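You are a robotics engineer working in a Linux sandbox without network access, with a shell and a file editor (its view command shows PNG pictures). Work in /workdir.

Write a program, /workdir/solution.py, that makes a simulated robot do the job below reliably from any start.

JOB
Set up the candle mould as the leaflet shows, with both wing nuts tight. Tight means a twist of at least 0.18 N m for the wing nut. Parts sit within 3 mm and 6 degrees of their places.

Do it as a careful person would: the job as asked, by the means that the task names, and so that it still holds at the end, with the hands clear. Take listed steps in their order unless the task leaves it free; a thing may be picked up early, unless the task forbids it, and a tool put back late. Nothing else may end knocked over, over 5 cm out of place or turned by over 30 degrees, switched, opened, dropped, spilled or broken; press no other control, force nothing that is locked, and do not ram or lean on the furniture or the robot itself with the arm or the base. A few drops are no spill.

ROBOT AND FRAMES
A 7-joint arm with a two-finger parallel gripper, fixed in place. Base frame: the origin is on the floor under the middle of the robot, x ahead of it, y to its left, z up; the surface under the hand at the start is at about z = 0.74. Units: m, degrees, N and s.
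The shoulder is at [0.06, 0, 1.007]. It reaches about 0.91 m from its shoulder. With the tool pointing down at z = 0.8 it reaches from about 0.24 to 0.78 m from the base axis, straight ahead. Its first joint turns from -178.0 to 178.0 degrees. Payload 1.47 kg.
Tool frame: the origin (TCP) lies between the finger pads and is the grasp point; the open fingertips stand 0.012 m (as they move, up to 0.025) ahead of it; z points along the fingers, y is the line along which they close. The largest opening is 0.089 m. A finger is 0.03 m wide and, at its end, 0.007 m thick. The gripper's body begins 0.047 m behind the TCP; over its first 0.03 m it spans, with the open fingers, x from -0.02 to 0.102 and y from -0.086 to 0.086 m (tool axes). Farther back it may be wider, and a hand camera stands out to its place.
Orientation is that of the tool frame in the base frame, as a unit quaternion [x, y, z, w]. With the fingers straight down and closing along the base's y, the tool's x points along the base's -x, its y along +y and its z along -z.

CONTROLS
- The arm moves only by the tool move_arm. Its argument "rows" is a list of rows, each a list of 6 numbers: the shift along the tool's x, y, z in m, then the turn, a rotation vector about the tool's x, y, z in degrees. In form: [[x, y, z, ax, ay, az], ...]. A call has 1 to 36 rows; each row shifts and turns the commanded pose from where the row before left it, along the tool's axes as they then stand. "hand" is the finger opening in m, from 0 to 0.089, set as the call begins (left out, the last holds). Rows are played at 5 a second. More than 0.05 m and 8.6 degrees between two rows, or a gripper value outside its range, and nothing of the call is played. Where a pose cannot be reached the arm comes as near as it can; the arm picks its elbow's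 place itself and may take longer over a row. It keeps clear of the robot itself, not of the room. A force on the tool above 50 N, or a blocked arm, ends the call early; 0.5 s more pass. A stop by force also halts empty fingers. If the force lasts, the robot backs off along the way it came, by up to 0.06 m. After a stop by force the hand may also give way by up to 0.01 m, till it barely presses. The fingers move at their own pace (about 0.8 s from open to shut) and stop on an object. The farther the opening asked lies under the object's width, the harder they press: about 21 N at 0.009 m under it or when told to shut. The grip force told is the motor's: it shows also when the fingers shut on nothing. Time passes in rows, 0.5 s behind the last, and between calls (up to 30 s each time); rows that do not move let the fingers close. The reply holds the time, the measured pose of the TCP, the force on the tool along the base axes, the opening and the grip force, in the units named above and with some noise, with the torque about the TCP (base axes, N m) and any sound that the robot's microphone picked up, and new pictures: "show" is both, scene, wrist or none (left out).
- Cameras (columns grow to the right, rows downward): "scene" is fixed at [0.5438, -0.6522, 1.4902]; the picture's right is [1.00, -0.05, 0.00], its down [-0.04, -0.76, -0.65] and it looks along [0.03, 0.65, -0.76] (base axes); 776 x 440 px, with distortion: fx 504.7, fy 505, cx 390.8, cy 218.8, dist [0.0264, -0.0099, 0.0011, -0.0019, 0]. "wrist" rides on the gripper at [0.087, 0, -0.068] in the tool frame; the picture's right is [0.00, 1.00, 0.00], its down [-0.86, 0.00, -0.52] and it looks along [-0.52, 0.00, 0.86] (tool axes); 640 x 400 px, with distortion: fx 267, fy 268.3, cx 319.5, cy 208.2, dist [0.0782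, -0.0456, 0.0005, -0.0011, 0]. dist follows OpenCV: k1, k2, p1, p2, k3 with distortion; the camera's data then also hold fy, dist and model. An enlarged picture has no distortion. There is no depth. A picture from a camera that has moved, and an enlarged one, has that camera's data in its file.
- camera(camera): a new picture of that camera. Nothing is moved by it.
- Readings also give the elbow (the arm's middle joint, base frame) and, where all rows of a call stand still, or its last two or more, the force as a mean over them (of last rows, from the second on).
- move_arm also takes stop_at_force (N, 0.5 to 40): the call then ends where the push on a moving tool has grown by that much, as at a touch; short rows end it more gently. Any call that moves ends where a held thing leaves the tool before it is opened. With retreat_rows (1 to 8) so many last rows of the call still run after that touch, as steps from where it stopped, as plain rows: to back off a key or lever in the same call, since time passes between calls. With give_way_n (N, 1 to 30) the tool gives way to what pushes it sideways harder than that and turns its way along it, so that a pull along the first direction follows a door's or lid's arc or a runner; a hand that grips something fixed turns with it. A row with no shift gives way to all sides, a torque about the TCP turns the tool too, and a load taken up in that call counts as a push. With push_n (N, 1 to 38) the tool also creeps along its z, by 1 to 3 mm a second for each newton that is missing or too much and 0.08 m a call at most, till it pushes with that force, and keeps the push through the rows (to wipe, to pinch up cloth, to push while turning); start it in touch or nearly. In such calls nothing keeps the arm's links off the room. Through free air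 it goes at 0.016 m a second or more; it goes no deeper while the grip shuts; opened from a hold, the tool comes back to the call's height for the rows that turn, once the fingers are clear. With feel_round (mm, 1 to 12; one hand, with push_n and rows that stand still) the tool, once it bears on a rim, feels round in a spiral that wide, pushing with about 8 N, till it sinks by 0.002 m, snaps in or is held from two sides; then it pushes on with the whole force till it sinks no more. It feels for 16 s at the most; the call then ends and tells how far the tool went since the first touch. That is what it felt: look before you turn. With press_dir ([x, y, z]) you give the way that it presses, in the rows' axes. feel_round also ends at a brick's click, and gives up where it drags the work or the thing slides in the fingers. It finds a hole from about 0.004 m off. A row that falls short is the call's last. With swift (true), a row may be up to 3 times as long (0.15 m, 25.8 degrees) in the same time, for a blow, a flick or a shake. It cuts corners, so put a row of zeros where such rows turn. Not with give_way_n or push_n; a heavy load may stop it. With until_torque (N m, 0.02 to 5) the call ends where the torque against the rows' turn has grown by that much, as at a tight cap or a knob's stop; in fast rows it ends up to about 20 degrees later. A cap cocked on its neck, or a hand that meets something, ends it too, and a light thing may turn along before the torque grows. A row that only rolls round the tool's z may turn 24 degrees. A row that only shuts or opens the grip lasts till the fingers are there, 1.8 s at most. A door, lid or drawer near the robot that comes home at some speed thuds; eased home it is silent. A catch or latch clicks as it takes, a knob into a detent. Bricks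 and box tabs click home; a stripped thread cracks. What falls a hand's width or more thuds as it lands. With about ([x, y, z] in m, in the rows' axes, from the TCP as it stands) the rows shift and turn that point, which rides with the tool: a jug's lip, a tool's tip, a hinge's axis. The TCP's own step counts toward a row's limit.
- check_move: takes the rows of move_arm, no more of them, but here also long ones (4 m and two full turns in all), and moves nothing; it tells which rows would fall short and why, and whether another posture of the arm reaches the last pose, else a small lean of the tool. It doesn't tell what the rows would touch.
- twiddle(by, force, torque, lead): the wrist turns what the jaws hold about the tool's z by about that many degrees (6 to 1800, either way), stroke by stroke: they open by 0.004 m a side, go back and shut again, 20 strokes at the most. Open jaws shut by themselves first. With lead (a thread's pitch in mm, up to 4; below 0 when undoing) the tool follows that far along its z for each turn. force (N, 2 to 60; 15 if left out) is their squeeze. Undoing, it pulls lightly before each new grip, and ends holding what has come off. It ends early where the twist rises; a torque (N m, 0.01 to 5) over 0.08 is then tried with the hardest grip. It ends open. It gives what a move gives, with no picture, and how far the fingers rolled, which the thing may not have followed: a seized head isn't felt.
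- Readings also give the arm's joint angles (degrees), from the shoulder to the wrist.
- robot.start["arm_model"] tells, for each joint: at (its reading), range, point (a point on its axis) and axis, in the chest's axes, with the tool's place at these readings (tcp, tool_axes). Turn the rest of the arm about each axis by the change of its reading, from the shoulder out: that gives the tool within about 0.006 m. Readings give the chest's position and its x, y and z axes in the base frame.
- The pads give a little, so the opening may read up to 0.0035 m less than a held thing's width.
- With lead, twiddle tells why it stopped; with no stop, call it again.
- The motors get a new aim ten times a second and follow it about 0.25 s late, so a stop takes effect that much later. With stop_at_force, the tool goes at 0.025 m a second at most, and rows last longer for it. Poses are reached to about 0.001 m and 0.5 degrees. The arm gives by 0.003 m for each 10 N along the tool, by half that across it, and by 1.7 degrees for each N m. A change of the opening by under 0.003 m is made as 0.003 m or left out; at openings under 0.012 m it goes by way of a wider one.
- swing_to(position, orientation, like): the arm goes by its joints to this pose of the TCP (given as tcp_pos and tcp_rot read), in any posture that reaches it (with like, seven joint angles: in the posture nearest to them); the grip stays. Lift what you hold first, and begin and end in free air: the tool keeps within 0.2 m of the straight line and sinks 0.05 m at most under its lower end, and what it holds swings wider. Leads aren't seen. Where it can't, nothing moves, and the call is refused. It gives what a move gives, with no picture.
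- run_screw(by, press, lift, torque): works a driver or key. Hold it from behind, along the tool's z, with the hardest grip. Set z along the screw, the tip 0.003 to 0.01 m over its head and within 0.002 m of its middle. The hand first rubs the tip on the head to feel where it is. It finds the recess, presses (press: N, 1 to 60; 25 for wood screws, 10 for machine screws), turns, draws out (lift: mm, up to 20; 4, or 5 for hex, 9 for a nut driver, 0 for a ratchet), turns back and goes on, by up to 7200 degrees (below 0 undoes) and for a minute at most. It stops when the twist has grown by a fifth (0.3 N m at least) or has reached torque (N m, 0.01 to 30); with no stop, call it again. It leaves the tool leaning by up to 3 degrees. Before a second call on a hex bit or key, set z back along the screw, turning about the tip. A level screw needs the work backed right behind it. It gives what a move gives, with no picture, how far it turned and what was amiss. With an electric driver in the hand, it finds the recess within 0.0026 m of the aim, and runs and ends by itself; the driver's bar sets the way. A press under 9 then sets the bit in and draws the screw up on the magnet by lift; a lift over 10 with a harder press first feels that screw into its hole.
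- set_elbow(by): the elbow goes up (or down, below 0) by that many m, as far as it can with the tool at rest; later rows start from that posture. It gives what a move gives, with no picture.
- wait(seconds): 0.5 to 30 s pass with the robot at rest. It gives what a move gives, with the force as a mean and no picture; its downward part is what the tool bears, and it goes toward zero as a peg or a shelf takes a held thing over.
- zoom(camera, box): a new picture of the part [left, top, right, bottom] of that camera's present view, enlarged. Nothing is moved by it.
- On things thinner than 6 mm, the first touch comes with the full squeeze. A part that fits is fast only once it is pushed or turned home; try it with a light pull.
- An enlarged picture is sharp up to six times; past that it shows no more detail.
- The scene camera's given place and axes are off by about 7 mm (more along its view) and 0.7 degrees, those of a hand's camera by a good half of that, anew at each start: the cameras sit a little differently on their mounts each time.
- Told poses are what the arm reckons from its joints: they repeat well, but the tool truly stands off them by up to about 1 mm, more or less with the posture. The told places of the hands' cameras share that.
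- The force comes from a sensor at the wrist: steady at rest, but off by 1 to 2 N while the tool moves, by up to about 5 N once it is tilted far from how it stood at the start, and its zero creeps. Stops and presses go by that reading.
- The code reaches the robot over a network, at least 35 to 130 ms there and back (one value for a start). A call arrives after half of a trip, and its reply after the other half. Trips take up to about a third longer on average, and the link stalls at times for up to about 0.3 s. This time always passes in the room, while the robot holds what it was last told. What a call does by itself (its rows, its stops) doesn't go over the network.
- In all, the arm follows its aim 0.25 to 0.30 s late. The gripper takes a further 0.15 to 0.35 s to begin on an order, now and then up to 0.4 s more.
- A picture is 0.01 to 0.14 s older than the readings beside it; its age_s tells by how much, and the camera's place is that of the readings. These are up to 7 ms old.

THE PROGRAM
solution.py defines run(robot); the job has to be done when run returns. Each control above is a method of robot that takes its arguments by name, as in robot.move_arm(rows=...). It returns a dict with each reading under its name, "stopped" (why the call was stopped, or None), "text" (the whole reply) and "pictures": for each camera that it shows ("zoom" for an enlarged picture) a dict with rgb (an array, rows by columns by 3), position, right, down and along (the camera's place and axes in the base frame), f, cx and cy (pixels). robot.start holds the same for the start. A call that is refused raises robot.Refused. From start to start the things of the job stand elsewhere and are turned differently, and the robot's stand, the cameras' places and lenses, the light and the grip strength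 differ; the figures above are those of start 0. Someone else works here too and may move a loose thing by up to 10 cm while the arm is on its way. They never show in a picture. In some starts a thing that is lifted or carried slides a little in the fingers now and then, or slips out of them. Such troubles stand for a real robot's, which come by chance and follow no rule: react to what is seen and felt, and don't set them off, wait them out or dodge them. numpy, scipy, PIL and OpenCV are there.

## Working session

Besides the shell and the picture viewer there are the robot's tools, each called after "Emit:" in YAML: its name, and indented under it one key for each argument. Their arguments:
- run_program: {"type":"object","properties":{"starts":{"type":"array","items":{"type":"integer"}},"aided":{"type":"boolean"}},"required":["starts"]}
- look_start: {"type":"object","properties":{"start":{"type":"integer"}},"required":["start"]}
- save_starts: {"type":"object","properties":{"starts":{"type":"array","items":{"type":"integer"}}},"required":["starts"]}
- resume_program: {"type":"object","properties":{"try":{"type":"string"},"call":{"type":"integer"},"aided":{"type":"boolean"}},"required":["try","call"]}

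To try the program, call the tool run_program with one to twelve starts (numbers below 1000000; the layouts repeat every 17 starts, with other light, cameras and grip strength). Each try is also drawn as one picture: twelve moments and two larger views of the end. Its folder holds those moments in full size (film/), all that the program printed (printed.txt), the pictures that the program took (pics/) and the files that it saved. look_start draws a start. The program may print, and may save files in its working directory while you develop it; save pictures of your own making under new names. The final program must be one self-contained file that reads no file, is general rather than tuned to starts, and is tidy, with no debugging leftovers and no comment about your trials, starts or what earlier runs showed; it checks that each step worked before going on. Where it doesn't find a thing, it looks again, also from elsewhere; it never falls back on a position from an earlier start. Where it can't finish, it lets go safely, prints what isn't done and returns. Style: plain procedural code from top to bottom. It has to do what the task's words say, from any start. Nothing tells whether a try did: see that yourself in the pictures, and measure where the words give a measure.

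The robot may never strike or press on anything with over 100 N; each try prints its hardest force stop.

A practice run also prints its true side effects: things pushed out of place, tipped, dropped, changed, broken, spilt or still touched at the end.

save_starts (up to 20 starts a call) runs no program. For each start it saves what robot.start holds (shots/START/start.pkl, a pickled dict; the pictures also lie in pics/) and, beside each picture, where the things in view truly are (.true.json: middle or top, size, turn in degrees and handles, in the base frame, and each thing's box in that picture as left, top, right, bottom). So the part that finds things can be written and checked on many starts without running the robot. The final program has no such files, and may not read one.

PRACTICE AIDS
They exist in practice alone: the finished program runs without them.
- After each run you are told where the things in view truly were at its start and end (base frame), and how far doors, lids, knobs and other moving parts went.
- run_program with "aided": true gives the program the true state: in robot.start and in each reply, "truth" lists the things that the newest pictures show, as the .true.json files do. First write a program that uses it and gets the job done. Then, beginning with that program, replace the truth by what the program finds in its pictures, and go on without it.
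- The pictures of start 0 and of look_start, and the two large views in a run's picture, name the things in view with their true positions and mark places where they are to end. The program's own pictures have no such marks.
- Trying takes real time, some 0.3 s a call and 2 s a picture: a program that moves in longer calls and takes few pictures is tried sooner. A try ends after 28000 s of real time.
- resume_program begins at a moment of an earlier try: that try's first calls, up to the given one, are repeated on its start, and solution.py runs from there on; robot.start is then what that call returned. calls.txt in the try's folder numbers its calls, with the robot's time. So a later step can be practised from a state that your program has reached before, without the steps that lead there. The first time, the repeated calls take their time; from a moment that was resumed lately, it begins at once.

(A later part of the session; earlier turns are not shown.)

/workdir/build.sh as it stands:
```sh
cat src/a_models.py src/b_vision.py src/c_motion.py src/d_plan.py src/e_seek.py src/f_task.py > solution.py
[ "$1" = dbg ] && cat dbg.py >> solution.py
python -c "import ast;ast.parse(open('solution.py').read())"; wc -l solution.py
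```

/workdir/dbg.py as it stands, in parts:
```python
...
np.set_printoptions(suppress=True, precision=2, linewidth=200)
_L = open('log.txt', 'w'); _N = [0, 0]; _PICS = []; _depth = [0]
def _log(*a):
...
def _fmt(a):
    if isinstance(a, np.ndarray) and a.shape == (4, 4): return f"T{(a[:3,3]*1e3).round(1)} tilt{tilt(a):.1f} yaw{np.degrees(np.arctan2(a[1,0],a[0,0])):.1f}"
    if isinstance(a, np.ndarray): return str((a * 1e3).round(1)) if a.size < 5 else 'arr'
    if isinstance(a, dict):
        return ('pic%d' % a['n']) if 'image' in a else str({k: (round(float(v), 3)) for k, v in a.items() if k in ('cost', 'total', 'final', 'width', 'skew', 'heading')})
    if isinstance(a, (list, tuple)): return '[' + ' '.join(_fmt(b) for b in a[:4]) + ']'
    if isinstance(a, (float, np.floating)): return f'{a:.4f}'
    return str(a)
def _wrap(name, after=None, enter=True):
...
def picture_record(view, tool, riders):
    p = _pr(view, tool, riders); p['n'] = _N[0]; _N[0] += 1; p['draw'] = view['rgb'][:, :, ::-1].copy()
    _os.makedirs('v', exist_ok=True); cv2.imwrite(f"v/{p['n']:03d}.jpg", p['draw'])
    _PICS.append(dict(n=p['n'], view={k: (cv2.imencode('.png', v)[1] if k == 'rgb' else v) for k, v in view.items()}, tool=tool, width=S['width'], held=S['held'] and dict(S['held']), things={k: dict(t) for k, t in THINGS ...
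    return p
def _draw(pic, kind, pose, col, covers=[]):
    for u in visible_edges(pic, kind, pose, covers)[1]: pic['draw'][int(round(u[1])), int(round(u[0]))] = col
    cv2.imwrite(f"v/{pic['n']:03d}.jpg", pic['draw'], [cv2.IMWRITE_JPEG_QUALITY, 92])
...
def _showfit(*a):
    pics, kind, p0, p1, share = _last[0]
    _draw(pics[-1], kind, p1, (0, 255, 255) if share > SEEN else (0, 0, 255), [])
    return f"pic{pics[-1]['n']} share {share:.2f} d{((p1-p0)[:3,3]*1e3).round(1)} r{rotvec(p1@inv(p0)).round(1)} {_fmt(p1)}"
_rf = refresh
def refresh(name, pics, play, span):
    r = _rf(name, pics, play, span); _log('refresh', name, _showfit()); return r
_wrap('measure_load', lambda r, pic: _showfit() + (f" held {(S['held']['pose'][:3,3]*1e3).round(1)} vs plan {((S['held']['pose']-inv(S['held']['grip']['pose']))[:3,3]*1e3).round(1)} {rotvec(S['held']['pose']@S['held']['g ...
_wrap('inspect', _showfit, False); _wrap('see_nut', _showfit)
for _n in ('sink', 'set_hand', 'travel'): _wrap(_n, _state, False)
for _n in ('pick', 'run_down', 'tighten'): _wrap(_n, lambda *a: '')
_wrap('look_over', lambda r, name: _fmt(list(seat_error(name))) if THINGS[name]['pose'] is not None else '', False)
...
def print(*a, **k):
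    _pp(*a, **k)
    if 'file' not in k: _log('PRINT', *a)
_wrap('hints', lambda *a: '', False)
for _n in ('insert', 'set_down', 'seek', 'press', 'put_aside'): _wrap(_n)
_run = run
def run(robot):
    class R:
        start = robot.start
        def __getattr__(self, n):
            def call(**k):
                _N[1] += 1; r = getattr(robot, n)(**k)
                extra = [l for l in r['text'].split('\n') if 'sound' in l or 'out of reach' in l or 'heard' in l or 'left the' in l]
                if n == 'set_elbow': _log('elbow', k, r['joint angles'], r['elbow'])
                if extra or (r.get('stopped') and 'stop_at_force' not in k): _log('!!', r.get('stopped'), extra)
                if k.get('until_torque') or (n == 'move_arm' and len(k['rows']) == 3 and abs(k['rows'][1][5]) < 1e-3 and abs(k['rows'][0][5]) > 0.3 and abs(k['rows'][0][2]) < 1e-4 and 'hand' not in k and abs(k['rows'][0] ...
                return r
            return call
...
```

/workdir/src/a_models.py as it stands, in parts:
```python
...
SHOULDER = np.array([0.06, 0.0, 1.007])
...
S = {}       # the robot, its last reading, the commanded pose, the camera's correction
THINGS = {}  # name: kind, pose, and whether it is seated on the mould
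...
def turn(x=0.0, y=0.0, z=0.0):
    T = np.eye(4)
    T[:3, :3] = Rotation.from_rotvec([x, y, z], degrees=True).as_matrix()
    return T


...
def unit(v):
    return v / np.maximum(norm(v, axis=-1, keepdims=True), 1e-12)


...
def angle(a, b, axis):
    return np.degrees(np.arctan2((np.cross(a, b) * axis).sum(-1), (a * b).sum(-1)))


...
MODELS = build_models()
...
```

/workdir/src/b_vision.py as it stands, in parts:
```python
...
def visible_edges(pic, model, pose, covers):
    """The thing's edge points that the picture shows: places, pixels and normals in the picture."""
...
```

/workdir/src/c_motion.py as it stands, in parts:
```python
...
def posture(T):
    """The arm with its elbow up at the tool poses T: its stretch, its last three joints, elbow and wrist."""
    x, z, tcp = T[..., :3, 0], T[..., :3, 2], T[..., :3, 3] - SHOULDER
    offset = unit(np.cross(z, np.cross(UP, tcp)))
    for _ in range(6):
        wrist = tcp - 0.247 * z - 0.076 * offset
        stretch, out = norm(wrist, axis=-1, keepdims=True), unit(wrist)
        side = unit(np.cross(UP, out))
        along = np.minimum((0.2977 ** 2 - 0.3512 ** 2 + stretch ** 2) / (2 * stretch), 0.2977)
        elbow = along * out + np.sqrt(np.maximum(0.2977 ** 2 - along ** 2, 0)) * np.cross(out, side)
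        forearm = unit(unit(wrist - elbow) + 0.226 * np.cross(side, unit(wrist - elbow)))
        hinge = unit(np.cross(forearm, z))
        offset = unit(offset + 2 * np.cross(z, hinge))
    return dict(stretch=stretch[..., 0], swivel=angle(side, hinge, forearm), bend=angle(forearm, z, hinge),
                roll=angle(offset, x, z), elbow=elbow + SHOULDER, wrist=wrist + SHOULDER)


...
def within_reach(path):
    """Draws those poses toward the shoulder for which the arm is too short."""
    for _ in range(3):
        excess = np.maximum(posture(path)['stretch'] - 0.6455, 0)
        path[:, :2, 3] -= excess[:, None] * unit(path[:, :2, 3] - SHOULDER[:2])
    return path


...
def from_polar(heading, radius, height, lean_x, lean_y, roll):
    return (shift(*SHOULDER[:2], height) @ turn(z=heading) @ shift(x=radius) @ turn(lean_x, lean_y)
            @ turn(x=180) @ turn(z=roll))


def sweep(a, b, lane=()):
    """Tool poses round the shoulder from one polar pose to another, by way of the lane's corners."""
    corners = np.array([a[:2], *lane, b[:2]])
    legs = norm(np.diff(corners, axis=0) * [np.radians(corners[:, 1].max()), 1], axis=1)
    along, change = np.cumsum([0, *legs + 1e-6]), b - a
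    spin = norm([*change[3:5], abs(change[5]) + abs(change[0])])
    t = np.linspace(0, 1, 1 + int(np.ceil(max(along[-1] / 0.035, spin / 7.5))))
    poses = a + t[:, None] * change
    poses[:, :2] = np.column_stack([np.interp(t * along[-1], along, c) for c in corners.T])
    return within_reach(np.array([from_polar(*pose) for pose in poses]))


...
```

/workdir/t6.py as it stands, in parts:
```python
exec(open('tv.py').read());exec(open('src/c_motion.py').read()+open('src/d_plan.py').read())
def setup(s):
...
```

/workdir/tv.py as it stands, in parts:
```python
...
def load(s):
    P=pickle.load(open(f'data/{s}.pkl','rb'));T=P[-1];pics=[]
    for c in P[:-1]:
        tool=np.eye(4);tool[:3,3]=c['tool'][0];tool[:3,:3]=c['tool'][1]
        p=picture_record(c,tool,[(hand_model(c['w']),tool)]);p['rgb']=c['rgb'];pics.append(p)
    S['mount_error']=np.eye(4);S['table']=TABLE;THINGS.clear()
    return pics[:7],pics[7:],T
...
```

```bash
cd /workdir && python - <<'E'
s=open('src/c_motion.py').read()
s=s.replace("""        offset = unit(offset + 2 * np.cross(z, hinge))
    return dict(stretch=stretch[..., 0], swivel=angle(side, hinge, forearm), bend=angle(forearm, z, hinge),
                roll=angle(offset, x, z), elbow=elbow + SHOULDER, wrist=wrist + SHOULDER)
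""","""        settled = (offset * np.cross(z, hinge)).sum(-1)
        offset = unit(offset + 2 * np.cross(z, hinge))
    return dict(stretch=stretch[..., 0], swivel=angle(side, hinge, forearm), bend=settled * angle(forearm, z, hinge),
                roll=angle(offset, x, z), elbow=elbow + SHOULDER, wrist=wrist + SHOULDER)
""")
s=s.replace("""    return within_reach(np.array([from_polar(*pose) for pose in poses]))
""","""    path = within_reach(np.array([from_polar(*pose) for pose in poses]))
    return path @ np.array([turn(z=np.clip(roll, -159, 159) - roll) for roll in posture(path)['roll']])
""")
open('src/c_motion.py','w').write(s)
import pickle
st=pickle.load(open('shots/0/start.pkl','rb'))
print([j['range'] for j in st['arm_model']['joints']] if 'joints' in st['arm_model'] else st['arm_model'])
E
(timeout 550 python t7.py 102 103 104 105 106 107 108 109 110 > o1.txt 2>&1 &) ; timeout 550 python t7.py 111 112 113 114 115 116 117 118 > o2.txt 2>&1; sleep 20; cat o1.txt o2.txt
```

```text
{'at': [-100.33, -46.9, 62.03, 118.65, 40.26, 88.47, 130.57], 'range': [[-175.0, 175.0], [-116.0, 118.0], [-175.0, 175.0], [-3.0, 181.0], [-175.0, 175.0], [-95.0, 178.0], [-175.0, 175.0]], 'point': [[0.06, 0.0, 0.0], [0.06, 0.0, 0.0], [0.0984, 0.2105, 0.2002], [0.141, 0.1856, 0.2182], [0.4024, -0.0435, 0.2681], [0.4024, -0.0435, 0.2681], [0.4518, -0.1011, 0.1711]], 'axis': [[0.0, 0.0, 1.0], [0.9838, -0.1794, 0.0], [0.131, 0.7184, 0.6832], [0.5696, 0.5095, -0.6449], [0.6493, -0.7601, -0.027], [0.7604, 0.6495, 0.0014], [0.0008, 0.0012, -1.0]], 'slides': [False, False, False, False, False, False, False], 'tcp': [0.452, -0.101, 0.0213], 'tool_axes': [[-1.0, 0.0012, -0.0008], [0.0012, 1.0, 0.0012], [0.0008, 0.0012, -1.0]]}
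0 21 910 strained: set() robe 1.6/2.9 MOVE | brge 2.0/2.1 MOVE
1 19 925 strained: set() brge 1.0/1.0 MOVE | seut 4.3/4.5 MOVE
2 22 1009 strained: set() sibe 0.8/1.5 MOVE | robe 2.7/4.9 MOVE | seut 4.4/5.2 MOVE
3 19 909 strained: set() roal 2.9/4.2 MOVE | brge 6.5/6.9 MOVE
4 18 912 strained: set() sial 2.2/3.3 MOVE | seut 0.0/0.1 MOVE
5 19 952 strained: set() brge 2.3/2.6 MOVE | seut 0.1/0.3 MOVE
6 17 816 strained: set() sial 6.1/7.1 MOVE
7 19 858 strained: set() roal 3.3/4.5 MOVE | robe 2.0/3.8 MOVE
8 13 861 strained: {'first nut'} brge 1.6/1.7 MOVE | seut 4.0/6.0 MOVE
9 21 1019 strained: set() robe 1.8/3.2 MOVE | fiut 0.0/0.1 MOVE | seut 3.3/3.6 MOVE
10 19 938 strained: {None} sibe 7.4/10.1 MOVE | seut 1.4/1.6 MOVE
11 19 836 strained: set() sibe 1.7/3.0 MOVE | seut 4.0/5.8
12 18 829 strained: set() brge 3.1/3.1 MOVE
13 17 827 strained: set() sqbe 2.4/4.8 MOVE
14 18 809 strained: {'second nut'} brge 1.2/5.9
15 18 782 strained: set() 
16 22 942 strained: set() robe 0.9/1.9 MOVE | seut 0.1/0.2 MOVE | fiut 6.3/7.1 MOVE
```

```bash
cd /workdir && python - <<'E'
s=open('dbg.py').read()
s=s.replace("visible_edges(pic, kind, pose, covers)[1]: pic['draw']","visible_edges(pic, MODELS[kind], pose, covers)[1]: pic['draw']")
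s=s.replace("mount=S['mount_error'], table=S['table']))","mount=S['mount_error'], table=S['table'], truth=_TR[0], call=_N[1]))")
s=s.replace("_L = open('log.txt', 'w');","_TR = [None]; _L = open('log.txt', 'w');")
s=s.replace("_wrap('inspect', _showfit, False);","_wrap('inspect', lambda r, name, p: _showfit() + (' -> ' + _fmt(THINGS[name]['pose']) if r else '') + _truth(name), False);")
s=s.replace("_rf = refresh\n","""def _truth(name):
    key = name.split()[-1]
    return ' TRUE ' + ' '.join(f"{(np.array(t['centre'])*1e3).round(0)}" for t in (_TR[0] or []) if key in t['name'] and 'centre' in t)
_rf = refresh
""")
s=s.replace("for _n in ('insert', 'set_down', 'seek', 'press', 'put_aside'): _wrap(_n)","for _n in ('insert', 'set_down', 'seek', 'press', 'put_aside', 'recover', 'unwind'): _wrap(_n)")
s=s.replace("r = getattr(robot, n)(**k)\n","r = getattr(robot, n)(**k)\n                if r.get('truth'): _TR[0] = r['truth']\n")
s=s.replace("for _n in ('pick', 'run_down', 'tighten'): _wrap(_n, lambda *a: '')","for _n in ('pick', 'run_down', 'tighten'): _wrap(_n, lambda *a: '')")
open('dbg.py','w').write(s)
E
sh build.sh dbg; cat tq.sh; cat res.py; ls runs | tail -8; python - <<'E'
import pickle
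T=pickle.load(open('/workdir/data/112.pkl','rb'))[-1]
for t in T[:4]: print(t)
E
```

```text
1591 solution.py
grep " tq \|< see_nut\|tighten\|!!\|run_down" $1 | tr -d '[],' | awk '{ if ($3=="tq") {printf "%d:%s/%.1f ", $NF,$6,$10*1000} else if ($3=="!!") {printf "!! "} else {print ""; print $1,$3,$4,$5,$6,$7,$8,$9,$10} }' | sed 's/:0\./:./g' | grep -v '^$' | cut -c1-1200
import sys,pickle,base64,zlib,subprocess
run,n,exp=sys.argv[1:4]
P=pickle.load(open(f'runs/{run}/pics.pkl','rb'));p=P[int(n)];v=P[0]['view']
st=dict(things=p['things'],mount=p['mount'],table=p['table'],held=p['held'],view={k:x for k,x in v.items() if k!='rgb'},tool=P[0]['tool'])
subprocess.run('sh build.sh',shell=True)
s=open('solution.py').read()+f'''
import pickle,base64,zlib
_st=pickle.loads(zlib.decompress(base64.b64decode({base64.b64encode(zlib.compress(pickle.dumps(st)))!r})))
def run(robot):
    list_things()
    for k,t in _st['things'].items(): THINGS[k].update({{a:b for a,b in t.items() if a in ('pose','last','on','done')}})
    S.update(robot=robot,held=_st['held'],table=_st['table'],mount_error=_st['mount']);keep(robot.start);S['aim']=S['tool']
    S['lens']=picture_record(dict(_st['view'],rgb=np.zeros((400,640,3),np.uint8)),_st['tool'],[])
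    experiment()
'''+open(exp).read()+open('dbg.py').read()
open('solution.py','w').write(s)
018_start0
019_start0
020_start0
021_start0
022_start120
022_start121
022_start122
022_start123
{'name': 'round seal', 'centre': [0.609, -0.274, 0.752], 'size': [0.045, 0.045, 0.025], 'yaw': -108.0, 'tilt': 0, 'foot_top_z': [0.74, 0.765]}
{'name': 'round mould tube', 'centre': [0.691, 0.397, 0.78], 'size': [0.045, 0.045, 0.08], 'yaw': 61.0, 'tilt': 0, 'foot_top_z': [0.74, 0.82]}
{'name': 'wick pin', 'centre': [0.546, 0.373, 0.797], 'size': [0.018, 0.018, 0.106], 'yaw': 114.0, 'tilt': 0, 'foot_top_z': [0.744, 0.85]}
{'name': 'square seal', 'centre': [0.489, -0.196, 0.752], 'size': [0.046, 0.046, 0.025], 'yaw': -123.0, 'tilt': 0, 'foot_top_z': [0.74, 0.765]}
```

Emit:
run_program:
  starts: [124,125,126,127,128,129]
  aided: true

```text
start 124: the program ran to its end; ended at 99 s after 41 calls; force stops 0; side effects: none; picture: runs/023_start124/film.png
truly, at the start (base frame, m): round seal middle [0.692, -0.303, 0.752], turned 72.0 degrees; round mould tube middle [0.755, 0.113, 0.78], turned 118.0 degrees; wick pin middle [0.454, 0.257, 0.797], turned 114.0 degrees; square seal middle [0.592, -0.465, 0.752], turned -159.0 degrees; square mould tube middle [0.736, 0.263, 0.78], turned -39.0 degrees; wick pin middle [0.474, 0.211, 0.797], turned 114.0 degrees; six-sided seal middle [0.499, -0.134, 0.752], turned 174.0 degrees; six-sided mould tube middle [0.709, -0.138, 0.78], turned 70.0 degrees; wick pin middle [0.494, 0.165, 0.797], turned 114.0 degrees; wick bridge middle [0.807, -0.174, 0.747], turned -87.0 degrees; wing nut middle [0.492, -0.276, 0.748], turned 138.0 degrees; wing nut middle [0.621, -0.248, 0.748], turned -152.0 degrees; mould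 base middle [0.605, -0.05, 0.81], turned -90.0 degrees; pin block middle [0.474, 0.211, 0.748], turned -66.0 degrees
truly, at the end (base frame, m): round seal middle [0.692, -0.303, 0.752], turned 72.0 degrees; round mould tube middle [0.755, 0.113, 0.78], turned 118.0 degrees; wick pin middle [0.454, 0.257, 0.797], turned 114.0 degrees; square seal middle [0.401, -0.149, 0.753], turned -123.0 degrees; square mould tube middle [0.736, 0.263, 0.78], turned -39.0 degrees; wick pin middle [0.474, 0.211, 0.797], turned 114.0 degrees; six-sided seal middle [0.499, -0.134, 0.752], turned 174.0 degrees; six-sided mould tube middle [0.709, -0.138, 0.78], turned 70.0 degrees; wick pin middle [0.494, 0.165, 0.797], turned 114.0 degrees; wick bridge middle [0.807, -0.174, 0.747], turned -87.0 degrees; wing nut middle [0.492, -0.276, 0.748], turned 138.0 degrees; wing nut middle [0.621, -0.248, 0.748], turned -152.0 degrees; mould base middle [0.605, -0.05, 0.81], turned -90.0 degrees; pin block middle [0.474, 0.211, 0.748], turned -66.0 degrees
Traceback (most recent call last):
  File "solution.py", line 1497, in run
    next_move()
    ~~~~~~~~~^^
  File "solution.py", line 1470, in next_move
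    work_on([name for name in unplaced if name.split()[-1] == unplaced[0].split()[-1]])
    ~~~~~~~^^^^^^^^^^^^^^^^^^^^^^^^^^^^^^^^^^^^^^^^^^^^^^^^^^^^^^^^^^^^^^^^^^^^^^^^^^^^
  File "solution.py", line 1347, in work_on
    deliver()
    ~~~~~~~^^
  File "solution.py", line 1320, in deliver
    insert(name, plan['seat'])
    ~~~~~~^^^^^^^^^^^^^^^^^^^^
  File "solution.py", line 1530, in g
    try: r = f(*a, **k)
             ~^^^^^^^^^
  File "solution.py", line 1238, in insert
    line_up(name, seat, 0.032, pics)
    ~~~~~~~^^^^^^^^^^^^^^^^^^^^^^^^^
  File "solution.py", line 1218, in line_up
    travel(tool)
    ~~~~~~^^^^^^
  File "solution.py", line 1530, in g
    try: r = f(*a, **k)
             ~^^^^^^^^^
  File "solution.py", line 722, in travel
    glide([*up, *onward])
    ~~~~~^^^^^^^^^^^^^^^^
  File "solution.py", line 597, in glide
    check_grip()
    ~~~~~~~~~~^^
  File "solution.py", line 642, in check_grip
    raise RuntimeError(f'the {name} slipped out of the fingers')
RuntimeError: the square seal slipped out of the fingers

During handling of the above exception, another exception occurred:

Traceback (most recent call last):
  File "solution.py", line 1588, in run
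    try: _run(R())
         ~~~~^^^^^
  File "solution.py", line 1498, in run
    except (RuntimeError, robot.Refused) as trouble:
TypeError: catching classes that do not inherit from BaseException is not allowed
calls 41 pics 18 cpu 22 time 98.6 ['round seal', 'round pin', 'round tube', 'square seal', 'square pin', 'square tube', 'six-sided seal', 'six-sided pin', 'six-sided tube', 'bridge', 'first nut', 'second nut'] [0, 0]

start 125: the program ran to its end; ended at 192 s after 93 calls; force stops 0; side effects: none; picture: runs/023_start125/film.png
truly, at the start (base frame, m): round seal middle [0.553, -0.018, 0.752], turned -138.0 degrees; round mould tube middle [0.664, 0.526, 0.78], turned -20.0 degrees; wick pin middle [0.473, 0.473, 0.797], turned 127.0 degrees; square seal middle [0.727, 0.063, 0.752], turned 97.0 degrees; square mould tube middle [0.437, 0.561, 0.78], turned -54.0 degrees; wick pin middle [0.503, 0.432, 0.797], turned 127.0 degrees; six-sided seal middle [0.863, -0.015, 0.752], turned 176.0 degrees; six-sided mould tube middle [0.69, 0.305, 0.78], turned -83.0 degrees; wick pin middle [0.533, 0.392, 0.797], turned 127.0 degrees; wick bridge middle [0.485, 0.194, 0.747], turned 106.0 degrees; wing nut middle [0.753, -0.107, 0.748], turned -136.0 degrees; wing nut middle [0.487, -0.186, 0.748], turned -175.0 degrees
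truly, at the end (base frame, m): round seal middle [0.605, 0.268, 0.768], turned -77.0 degrees; round mould tube middle [0.664, 0.526, 0.78], turned -20.0 degrees; wick pin middle [0.473, 0.473, 0.797], turned 127.0 degrees; square seal middle [0.605, 0.2, 0.768], turned 90.0 degrees; square mould tube middle [0.437, 0.561, 0.78], turned -54.0 degrees; wick pin middle [0.503, 0.432, 0.797], turned 127.0 degrees; six-sided seal middle [0.566, -0.172, 0.753], turned 130.0 degrees; six-sided mould tube middle [0.69, 0.305, 0.78], turned -83.0 degrees; wick pin middle [0.533, 0.392, 0.797], turned 127.0 degrees; wick bridge middle [0.485, 0.194, 0.747], turned 106.0 degrees; wing nut middle [0.753, -0.107, 0.748], turned -136.0 degrees; wing nut middle [0.487, -0.186, 0.748], turned -175.0 degrees; mould base middle [0.605, 0.2, 0.81], turned -90.0 degrees
Traceback (most recent call last):
  File "solution.py", line 1497, in run
    next_move()
    ~~~~~~~~~^^
  File "solution.py", line 1470, in next_move
    work_on([name for name in unplaced if name.split()[-1] == unplaced[0].split()[-1]])
    ~~~~~~~^^^^^^^^^^^^^^^^^^^^^^^^^^^^^^^^^^^^^^^^^^^^^^^^^^^^^^^^^^^^^^^^^^^^^^^^^^^^
  File "solution.py", line 1347, in work_on
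    deliver()
    ~~~~~~~^^
  File "solution.py", line 1320, in deliver
    insert(name, plan['seat'])
    ~~~~~~^^^^^^^^^^^^^^^^^^^^
  File "solution.py", line 1530, in g
    try: r = f(*a, **k)
             ~^^^^^^^^^
  File "solution.py", line 1238, in insert
    line_up(name, seat, 0.032, pics)
    ~~~~~~~^^^^^^^^^^^^^^^^^^^^^^^^^
  File "solution.py", line 1218, in line_up
    travel(tool)
    ~~~~~~^^^^^^
  File "solution.py", line 1530, in g
    try: r = f(*a, **k)
             ~^^^^^^^^^
  File "solution.py", line 722, in travel
    glide([*up, *onward])
    ~~~~~^^^^^^^^^^^^^^^^
  File "solution.py", line 597, in glide
    check_grip()
    ~~~~~~~~~~^^
  File "solution.py", line 642, in check_grip
    raise RuntimeError(f'the {name} slipped out of the fingers')
RuntimeError: the six-sided seal slipped out of the fingers

During handling of the above exception, another exception occurred:

Traceback (most recent call last):
  File "solution.py", line 1588, in run
    try: _run(R())
         ~~~~^^^^^
  File "solution.py", line 1498, in run
    except (RuntimeError, robot.Refused) as trouble:
TypeError: catching classes that do not inherit from BaseException is not allowed
calls 93 pics 29 cpu 31 time 191.8 ['round pin', 'round tube', 'square pin', 'square tube', 'six-sided seal', 'six-sided pin', 'six-sided tube', 'bridge', 'first nut', 'second nut'] [0, 0]

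start 126: the program ran to its end; ended at 166 s after 81 calls; force stops 0; side effects: none; picture: runs/023_start126/film.png
truly, at the start (base frame, m): round seal middle [0.758, -0.444, 0.752], turned -170.0 degrees; round mould tube middle [0.9, 0.179, 0.78], turned 52.0 degrees; wick pin middle [0.575, 0.083, 0.797], turned 79.0 degrees; square seal middle [0.711, -0.293, 0.752], turned -1.0 degrees; square mould tube middle [0.669, 0.145, 0.78], turned 100.0 degrees; wick pin middle [0.566, 0.034, 0.797], turned 79.0 degrees; six-sided seal middle [0.41, -0.445, 0.752], turned 10.0 degrees; six-sided mould tube middle [0.591, 0.255, 0.78], turned 127.0 degrees; wick pin middle [0.557, -0.016, 0.797], turned 79.0 degrees; wick bridge middle [0.759, 0.065, 0.747], turned 99.0 degrees; wing nut middle [0.722, -0.163, 0.748], turned -8.0 degrees; wing nut middle [0.497, -0.156, 0.748], turned -23.0 degrees
truly, at the end (base frame, m): round seal middle [0.455, -0.352, 0.753], turned 121.0 degrees; round mould tube middle [0.9, 0.179, 0.78], turned 52.0 degrees; wick pin middle [0.575, 0.083, 0.797], turned 79.0 degrees; square seal middle [0.605, -0.2, 0.768], turned 0.0 degrees; square mould tube middle [0.669, 0.145, 0.78], turned 100.0 degrees; wick pin middle [0.566, 0.034, 0.797], turned 79.0 degrees; six-sided seal middle [0.605, -0.268, 0.768], turned 150.0 degrees; six-sided mould tube middle [0.591, 0.255, 0.78], turned 127.0 degrees; wick pin middle [0.557, -0.016, 0.797], turned 79.0 degrees; wick bridge middle [0.759, 0.065, 0.747], turned 99.0 degrees; wing nut middle [0.722, -0.163, 0.748], turned -8.0 degrees; wing nut middle [0.497, -0.156, 0.748], turned -23.0 degrees; mould base middle [0.605, -0.2, 0.81], turned -90.0 degrees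; pin block middle [0.566, 0.034, 0.748], turned -101.0 degrees
Traceback (most recent call last):
  File "solution.py", line 1497, in run
    next_move()
    ~~~~~~~~~^^
  File "solution.py", line 1470, in next_move
    work_on([name for name in unplaced if name.split()[-1] == unplaced[0].split()[-1]])
    ~~~~~~~^^^^^^^^^^^^^^^^^^^^^^^^^^^^^^^^^^^^^^^^^^^^^^^^^^^^^^^^^^^^^^^^^^^^^^^^^^^^
  File "solution.py", line 1347, in work_on
    deliver()
    ~~~~~~~^^
  File "solution.py", line 1323, in deliver
    set_down(plan['spot'])
    ~~~~~~~~^^^^^^^^^^^^^^
  File "solution.py", line 1530, in g
    try: r = f(*a, **k)
             ~^^^^^^^^^
  File "solution.py", line 1169, in set_down
    travel(shift(z=0.025) @ spot @ inv(S['held']['pose']))
    ~~~~~~^^^^^^^^^^^^^^^^^^^^^^^^^^^^^^^^^^^^^^^^^^^^^^^^
  File "solution.py", line 1530, in g
    try: r = f(*a, **k)
             ~^^^^^^^^^
  File "solution.py", line 722, in travel
    glide([*up, *onward])
    ~~~~~^^^^^^^^^^^^^^^^
  File "solution.py", line 597, in glide
    check_grip()
    ~~~~~~~~~~^^
  File "solution.py", line 642, in check_grip
    raise RuntimeError(f'the {name} slipped out of the fingers')
RuntimeError: the round seal slipped out of the fingers

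During handling of the above exception, another exception occurred:

Traceback (most recent call last):
  File "solution.py", line 1588, in run
    try: _run(R())
         ~~~~^^^^^
  File "solution.py", line 1498, in run
    except (RuntimeError, robot.Refused) as trouble:
TypeError: catching classes that do not inherit from BaseException is not allowed
calls 81 pics 27 cpu 26 time 165.5 ['round seal', 'round pin', 'round tube', 'square pin', 'square tube', 'six-sided pin', 'six-sided tube', 'bridge', 'first nut', 'second nut'] [0, 0]

start 127: the program ran to its end; ended at 821 s after 402 calls; force stops 0; side effects: none; picture: runs/023_start127/film.png
truly, at the start (base frame, m): round seal middle [0.688, -0.065, 0.752], turned -103.0 degrees; round mould tube middle [0.443, 0.6, 0.78], turned 23.0 degrees; wick pin middle [0.494, 0.508, 0.797], turned 117.0 degrees; square seal middle [0.775, -0.002, 0.752], turned 87.0 degrees; square mould tube middle [0.664, 0.499, 0.78], turned -123.0 degrees; wick pin middle [0.516, 0.464, 0.797], turned 117.0 degrees; six-sided seal middle [0.589, -0.189, 0.752], turned 170.0 degrees; six-sided mould tube middle [0.404, 0.251, 0.78], turned 124.0 degrees; wick pin middle [0.539, 0.419, 0.797], turned 117.0 degrees; wick bridge middle [0.761, 0.248, 0.747], turned 123.0 degrees; wing nut middle [0.497, 0.092, 0.748], turned -58.0 degrees; wing nut middle [0.561, 0.006, 0.748], turned -115.0 degrees; mould base middle [0.605, 0.2, 0.81], turned -90.0 degrees
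truly, at the end (base frame, m): round seal middle [0.605, 0.269, 0.767], turned 25.0 degrees; round mould tube middle [0.606, 0.269, 0.811], turned 18.0 degrees; square seal middle [0.605, 0.201, 0.768], turned -180.0 degrees; square mould tube middle [0.606, 0.201, 0.811], turned 90.0 degrees; six-sided seal middle [0.605, 0.132, 0.767], turned -90.0 degrees; six-sided mould tube middle [0.605, 0.133, 0.811], turned 150.0 degrees; wick bridge middle [0.605, 0.201, 0.858], turned -90.0 degrees; wing nut middle [0.605, 0.319, 0.881], turned 30.0 degrees; wing nut middle [0.481, -0.109, 0.748], turned 179.0 degrees; mould base middle [0.605, 0.2, 0.81], turned -90.0 degrees
Traceback (most recent call last):
  File "solution.py", line 1497, in run
    next_move()
    ~~~~~~~~~^^
  File "solution.py", line 1470, in next_move
    work_on([name for name in unplaced if name.split()[-1] == unplaced[0].split()[-1]])
    ~~~~~~~^^^^^^^^^^^^^^^^^^^^^^^^^^^^^^^^^^^^^^^^^^^^^^^^^^^^^^^^^^^^^^^^^^^^^^^^^^^^
  File "solution.py", line 1344, in work_on
    raise LookupError(f'the {names[0]} lies where the hand cannot take it')
LookupError: the second nut lies where the hand cannot take it

During handling of the above exception, another exception occurred:

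Traceback (most recent call last):
  File "solution.py", line 1588, in run
    try: _run(R())
         ~~~~^^^^^
  File "solution.py", line 1498, in run
    except (RuntimeError, robot.Refused) as trouble:
TypeError: catching classes that do not inherit from BaseException is not allowed
calls 402 pics 105 cpu 194 time 821.0 ['second nut'] [0, 0]

start 128: the program ran to its end; ended at 923 s after 455 calls; force stops 0; side effects: none; picture: runs/023_start128/film.png
truly, at the start (base frame, m): round seal middle [0.605, -0.363, 0.752], turned -160.0 degrees; round mould tube middle [0.86, 0.285, 0.78], turned -125.0 degrees; wick pin middle [0.64, 0.304, 0.797], turned 65.0 degrees; square seal middle [0.48, -0.039, 0.752], turned 75.0 degrees; square mould tube middle [0.632, 0.436, 0.78], turned 44.0 degrees; wick pin middle [0.619, 0.258, 0.797], turned 65.0 degrees; six-sided seal middle [0.731, -0.142, 0.752], turned -126.0 degrees; six-sided mould tube middle [0.417, 0.115, 0.78], turned 143.0 degrees; wick pin middle [0.597, 0.213, 0.797], turned 65.0 degrees; wick bridge middle [0.715, 0.177, 0.747], turned 84.0 degrees; wing nut middle [0.497, -0.197, 0.748], turned -102.0 degrees; wing nut middle [0.569, -0.18, 0.748], turned 101.0 degrees
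truly, at the end (base frame, m): round seal middle [0.605, 0.068, 0.767], turned -70.0 degrees; round mould tube middle [0.606, 0.068, 0.811], turned -116.0 degrees; wick pin middle [0.605, -0.068, 0.821], turned -31.0 degrees; square seal middle [0.605, 0.0, 0.767], turned 90.0 degrees; square mould tube middle [0.606, 0.001, 0.811], turned 90.0 degrees; wick pin middle [0.605, 0.0, 0.821], turned 30.0 degrees; six-sided seal middle [0.605, -0.068, 0.767], turned 90.0 degrees; six-sided mould tube middle [0.606, -0.068, 0.811], turned 30.0 degrees; wick pin middle [0.606, 0.068, 0.821], turned 115.0 degrees; wick bridge middle [0.606, 0.0, 0.858], turned 90.0 degrees; wing nut middle [0.605, 0.119, 0.874], turned 155.0 degrees; wing nut middle [0.605, -0.119, 0.875], turned 153.0 degrees; mould base middle [0.605, 0.0, 0.81], turned -90.0 degrees; pin block middle [0.618, 0.258, 0.748], turned -115.0 degrees
the mould is set up and both nuts are tight
calls 455 pics 93 cpu 106 time 923.0 [] [2, 2]

start 129: the program ran to its end; ended at 1347 s after 545 calls; force stops 0; side effects: none; picture: runs/023_start129/film.png
truly, at the start (base frame, m): round seal middle [0.609, -0.274, 0.752], turned -108.0 degrees; round mould tube middle [0.691, 0.397, 0.78], turned 61.0 degrees; wick pin middle [0.546, 0.373, 0.797], turned 114.0 degrees; square seal middle [0.489, -0.196, 0.752], turned -123.0 degrees; square mould tube middle [0.448, 0.114, 0.78], turned -16.0 degrees; wick pin middle [0.566, 0.327, 0.797], turned 114.0 degrees; six-sided seal middle [0.717, -0.191, 0.752], turned -37.0 degrees; six-sided mould tube middle [0.873, 0.354, 0.78], turned 171.0 degrees; wick pin middle [0.586, 0.282, 0.797], turned 114.0 degrees; wick bridge middle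 [0.736, 0.005, 0.747], turned 78.0 degrees; wing nut middle [0.509, -0.117, 0.748], turned -35.0 degrees; wing nut middle [0.478, 0.047, 0.748], turned 111.0 degrees
truly, at the end (base frame, m): round mould tube middle [0.606, 0.118, 0.811], turned 115.0 degrees; square seal middle [0.605, 0.05, 0.767], turned -90.0 degrees; square mould tube middle [0.606, 0.05, 0.811], turned 90.0 degrees; six-sided seal middle [0.605, -0.018, 0.768], turned -30.0 degrees; six-sided mould tube middle [0.606, -0.018, 0.811], turned 150.0 degrees; wick bridge middle [0.605, 0.05, 0.858], turned 90.0 degrees; wing nut middle [0.605, 0.169, 0.881], turned 14.0 degrees; wing nut middle [0.467, -0.239, 0.75], turned -68.0 degrees; mould base middle [0.605, 0.05, 0.81], turned -90.0 degrees
Traceback (most recent call last):
  File "solution.py", line 1497, in run
    next_move()
    ~~~~~~~~~^^
  File "solution.py", line 1470, in next_move
    work_on([name for name in unplaced if name.split()[-1] == unplaced[0].split()[-1]])
    ~~~~~~~^^^^^^^^^^^^^^^^^^^^^^^^^^^^^^^^^^^^^^^^^^^^^^^^^^^^^^^^^^^^^^^^^^^^^^^^^^^^
  File "solution.py", line 1347, in work_on
    deliver()
    ~~~~~~~^^
  File "solution.py", line 1323, in deliver
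    set_down(plan['spot'])
    ~~~~~~~~^^^^^^^^^^^^^^
  File "solution.py", line 1530, in g
    try: r = f(*a, **k)
             ~^^^^^^^^^
  File "solution.py", line 1169, in set_down
    travel(shift(z=0.025) @ spot @ inv(S['held']['pose']))
    ~~~~~~^^^^^^^^^^^^^^^^^^^^^^^^^^^^^^^^^^^^^^^^^^^^^^^^
  File "solution.py", line 1530, in g
    try: r = f(*a, **k)
             ~^^^^^^^^^
  File "solution.py", line 722, in travel
    glide([*up, *onward])
    ~~~~~^^^^^^^^^^^^^^^^
  File "solution.py", line 597, in glide
    check_grip()
    ~~~~~~~~~~^^
  File "solution.py", line 642, in check_grip
    raise RuntimeError(f'the {name} slipped out of the fingers')
RuntimeError: the second nut slipped out of the fingers

During handling of the above exception, another exception occurred:

Traceback (most recent call last):
  File "solution.py", line 1588, in run
    try: _run(R())
         ~~~~^^^^^
  File "solution.py", line 1498, in run
    except (RuntimeError, robot.Refused) as trouble:
TypeError: catching classes that do not inherit from BaseException is not allowed
calls 545 pics 154 cpu 517 time 1347.2 ['second nut'] [0, 0]
```

```bash
cd /workdir && sed -i 's/        start = robot.start$/        start = robot.start; Refused = robot.Refused/' dbg.py && for s in 124 125 126; do echo == $s; grep -v "^  \|^Trace\|^$" runs/023_start$s/log.txt | head -0; grep -E "^ *[0-9]+ +[0-9.]+ " runs/023_start$s/log.txt | tail -14 | cut -c1-220; done
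```

```text
== 124
  30   71.5    < travel T[ 586.7 -231.6  860.2] tilt170.0 yaw-23.7 = None z860.1 err[-0.   0.4 -0.1] F[0.1, -0.3, 0.0] w0.0 g21.5 J[0, 22, -25, 111, 14, 38, -9]
  32   76.3    < travel T[ 571.  -327.4  817.2] tilt135.0 yaw56.3 = None z816.6 err[ 0.   0.6 -0.5] F[-0.1, -0.1, 0.7] w0.0 g20.4 J[-48, 45, 1, 83, 45, 71, -126]
  33   76.3    < inspect second nut [ 624.  -248.   740.5] = True pic16 share 0.84 d[ 0.1  0.1 -0.5] r[ 0.4 -1.4  0.3] T[ 624.4 -256.5  748. ] tilt90.4 yaw-151.0 -> T[ 624.4 -256.5  748. ] tilt90.4 yaw-151.0 TRUE [ 492. 
  33   76.3  > pick square seal {'heading': 270.0, 'width': 0.046, 'skew': 0.0, 'cost': 0.335, 'final': 1.0, 'total': 1.592}
  35   86.3    < travel T[ 591.4 -463.7  822.2] tilt180.0 yaw-69.5 = None z821.8 err[ 0.1  0.3 -0.4] F[0.0, -0.1, -0.2] w0.0625 g0.1 J[-26, 64, -34, 47, 31, 74, 17]
  36   86.3    refresh square seal pic17 share 0.84 d[0.8 0.2 0.2] r[0.1 0.  0.3] T[ 592.2 -463.5  740.7] tilt0.1 yaw20.8
  36   86.3    refresh square seal pic17 share 0.84 d[ 0.  -0.1  0.2] r[0.1 0.  0. ] T[ 592.3 -463.5  740.9] tilt0.2 yaw20.8
  38   89.7    < sink 0.0300 6 0.0050 = False z771.7 err[-0.1  0.4 -0.9] F[-0.1, 0.0, 0.0] w0.0625 g0.0 J[-26, 67, -32, 49, 32, 69, 16]
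  39   91.5    < set_hand 0.0340 = None z771.9 err[-0.1  0.5 -0.7] F[-0.4, 0.2, 0.2] w0.0445 g24.4 J[-26, 67, -32, 49, 32, 69, 16]
  40   93.6  < pick = True 
  40   93.6  > insert square seal T[ 0.  0. 15.] tilt0.0 yaw180.0
  41   93.6    !! stopped in row 21: the held thing left the tool; the commanded pose is now the measured one ['stopped in row 21: the held thing left the tool; the commanded pose is now the measured one']
  41   98.6  Traceback (most recent call last):
  41   98.6  PRINT calls 41 pics 18 cpu 22 time 98.6 ['round seal', 'round pin', 'round tube', 'square seal', 'square pin', 'square tube', 'six-sided seal', 'six-sided pin', 'six-sided tube', 'bridge', 'first nut', 'seco
== 125
  83  172.3    < sink 0.0400 3 = True z770.3 err[-0.2  0.   0. ] F[0.5, 0.0, 0.1] w0.0408 g22.4 J[30, 49, -60, 128, 34, 20, 52]
  84  173.8    < set_hand 0.0620 = None z770.3 err[-0.2  0.   0. ] F[0.1, 0.0, 0.0] w0.0624 g0.0 J[30, 49, -60, 128, 34, 20, 52]
  85  175.2  > pick six-sided seal {'heading': 0.0, 'width': 0.046, 'skew': 0.0, 'cost': 1.082, 'final': 1.0, 'total': 2.357}
  86  175.2    elbow {'by': 0.0880644966113988} [2.2, 19.4, -37.5, 129.0, -36.5, 28.8, 101.0] [0.1979, -0.0271, 1.269]
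  87  180.5    < travel T[ 441.6 -343.7  824.1] tilt170.0 yaw-42.0 = None z824.3 err[-0.3  0.2  0.2] F[-0.2, -0.1, -0.1] w0.0624 g0.0 J[-33, 25, -9, 106, 4, 58, -3]
  88  180.5    refresh six-sided seal pic28 share 0.76 d[-0.6 -0.2  0. ] r[ 0.   0.1 -0.2] T[ 438.2 -341.4  740.1] tilt0.1 yaw-42.2
  88  180.5    refresh six-sided seal pic28 share 0.76 d[-0.  0.  0.] r[ 0.  0. -0.] T[ 438.2 -341.4  740.1] tilt0.1 yaw-42.2
  90  183.8    < sink 0.0300 6 0.0050 = False z773.8 err[ 0.2  0.6 -0.3] F[-0.1, -0.2, 0.2] w0.0624 g0.1 J[-33, 31, -9, 107, 6, 52, -4]
  91  185.9    < set_hand 0.0340 = None z775.4 err[ 0.8 -0.4  1.3] F[0.6, -1.9, 2.4] w0.0413 g21.0 J[-33, 30, -9, 107, 6, 52, -4]
  92  188.5  < pick = True 
  92  188.5  > insert six-sided seal T[68.  0. 15.] tilt0.0 yaw180.0
  93  188.5    !! stopped in row 12: the held thing left the tool; the commanded pose is now the measured one ['stopped in row 12: the held thing left the tool; the commanded pose is now the measured one']
  93  191.8  Traceback (most recent call last):
  93  191.8  PRINT calls 93 pics 29 cpu 31 time 191.8 ['round pin', 'round tube', 'square pin', 'square tube', 'six-sided seal', 'six-sided pin', 'six-sided tube', 'bridge', 'first nut', 'second nut'] [0, 0]
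== 126
  74  146.9  refresh six-sided seal pic25 share 0.70 d[0.4 0.1 0.4] r[-0.2 -0.1  0. ] T[ 605.6 -267.5  755.1] tilt0.2 yaw150.1
  74  146.9  refresh six-sided seal pic25 share 0.70 d[0. 0. 0.] r[ 0. -0.  0.] T[ 605.6 -267.5  755.1] tilt0.2 yaw150.1
  74  146.9  < look_over six-sided seal = True [0.0004 0.0004 0.2519]
  74  146.9  > pick round seal {'heading': 345.0, 'width': 0.046, 'skew': 0.0, 'cost': 3.015, 'final': 0.0, 'total': 4.198}
  75  153.1    < travel T[ 755.9 -442.7  819.8] tilt150.0 yaw-14.6 = None z819.4 err[ 0.2 -0.2 -0.4] F[-0.6, 0.8, 1.1] w0.062 g0.0 J[-33, 71, -1, 38, 16, 42, -29]
  76  153.1    refresh round seal pic26 share 0.78 d[-0.9  0.2  0.1] r[0.  0.  0.3] T[ 758.  -443.3  740.2] tilt0.0 yaw0.7
  76  153.1    refresh round seal pic26 share 0.79 d[0.  0.  0.1] r[ 0.   0.  -0.4] T[ 758.  -443.3  740.3] tilt0.1 yaw0.2
  78  156.6    < sink 0.0300 6 0.0050 = False z770.0 err[ 0.3 -0.2  0.1] F[-0.9, 1.0, 0.8] w0.062 g0.0 J[-34, 77, 0, 36, 16, 38, -29]
  79  159.0    < set_hand 0.0340 = None z770.0 err[ 0.2 -0.1  0.1] F[-1.0, 1.1, 0.7] w0.0424 g21.6 J[-34, 77, 0, 36, 16, 38, -29]
  80  161.1  < pick = True 
  80  161.1  > set_down T[ 401.8 -307.8  740.1] tilt0.0 yaw-87.0
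  81  161.1    !! stopped in row 18: the held thing left the tool; the commanded pose is now the measured one ['stopped in row 18: the held thing left the tool; the commanded pose is now the measured one']
  81  165.5  Traceback (most recent call last):
  81  165.5  PRINT calls 81 pics 27 cpu 26 time 165.5 ['round seal', 'round pin', 'round tube', 'square pin', 'square tube', 'six-sided pin', 'six-sided tube', 'bridge', 'first nut', 'second nut'] [0, 0]
```

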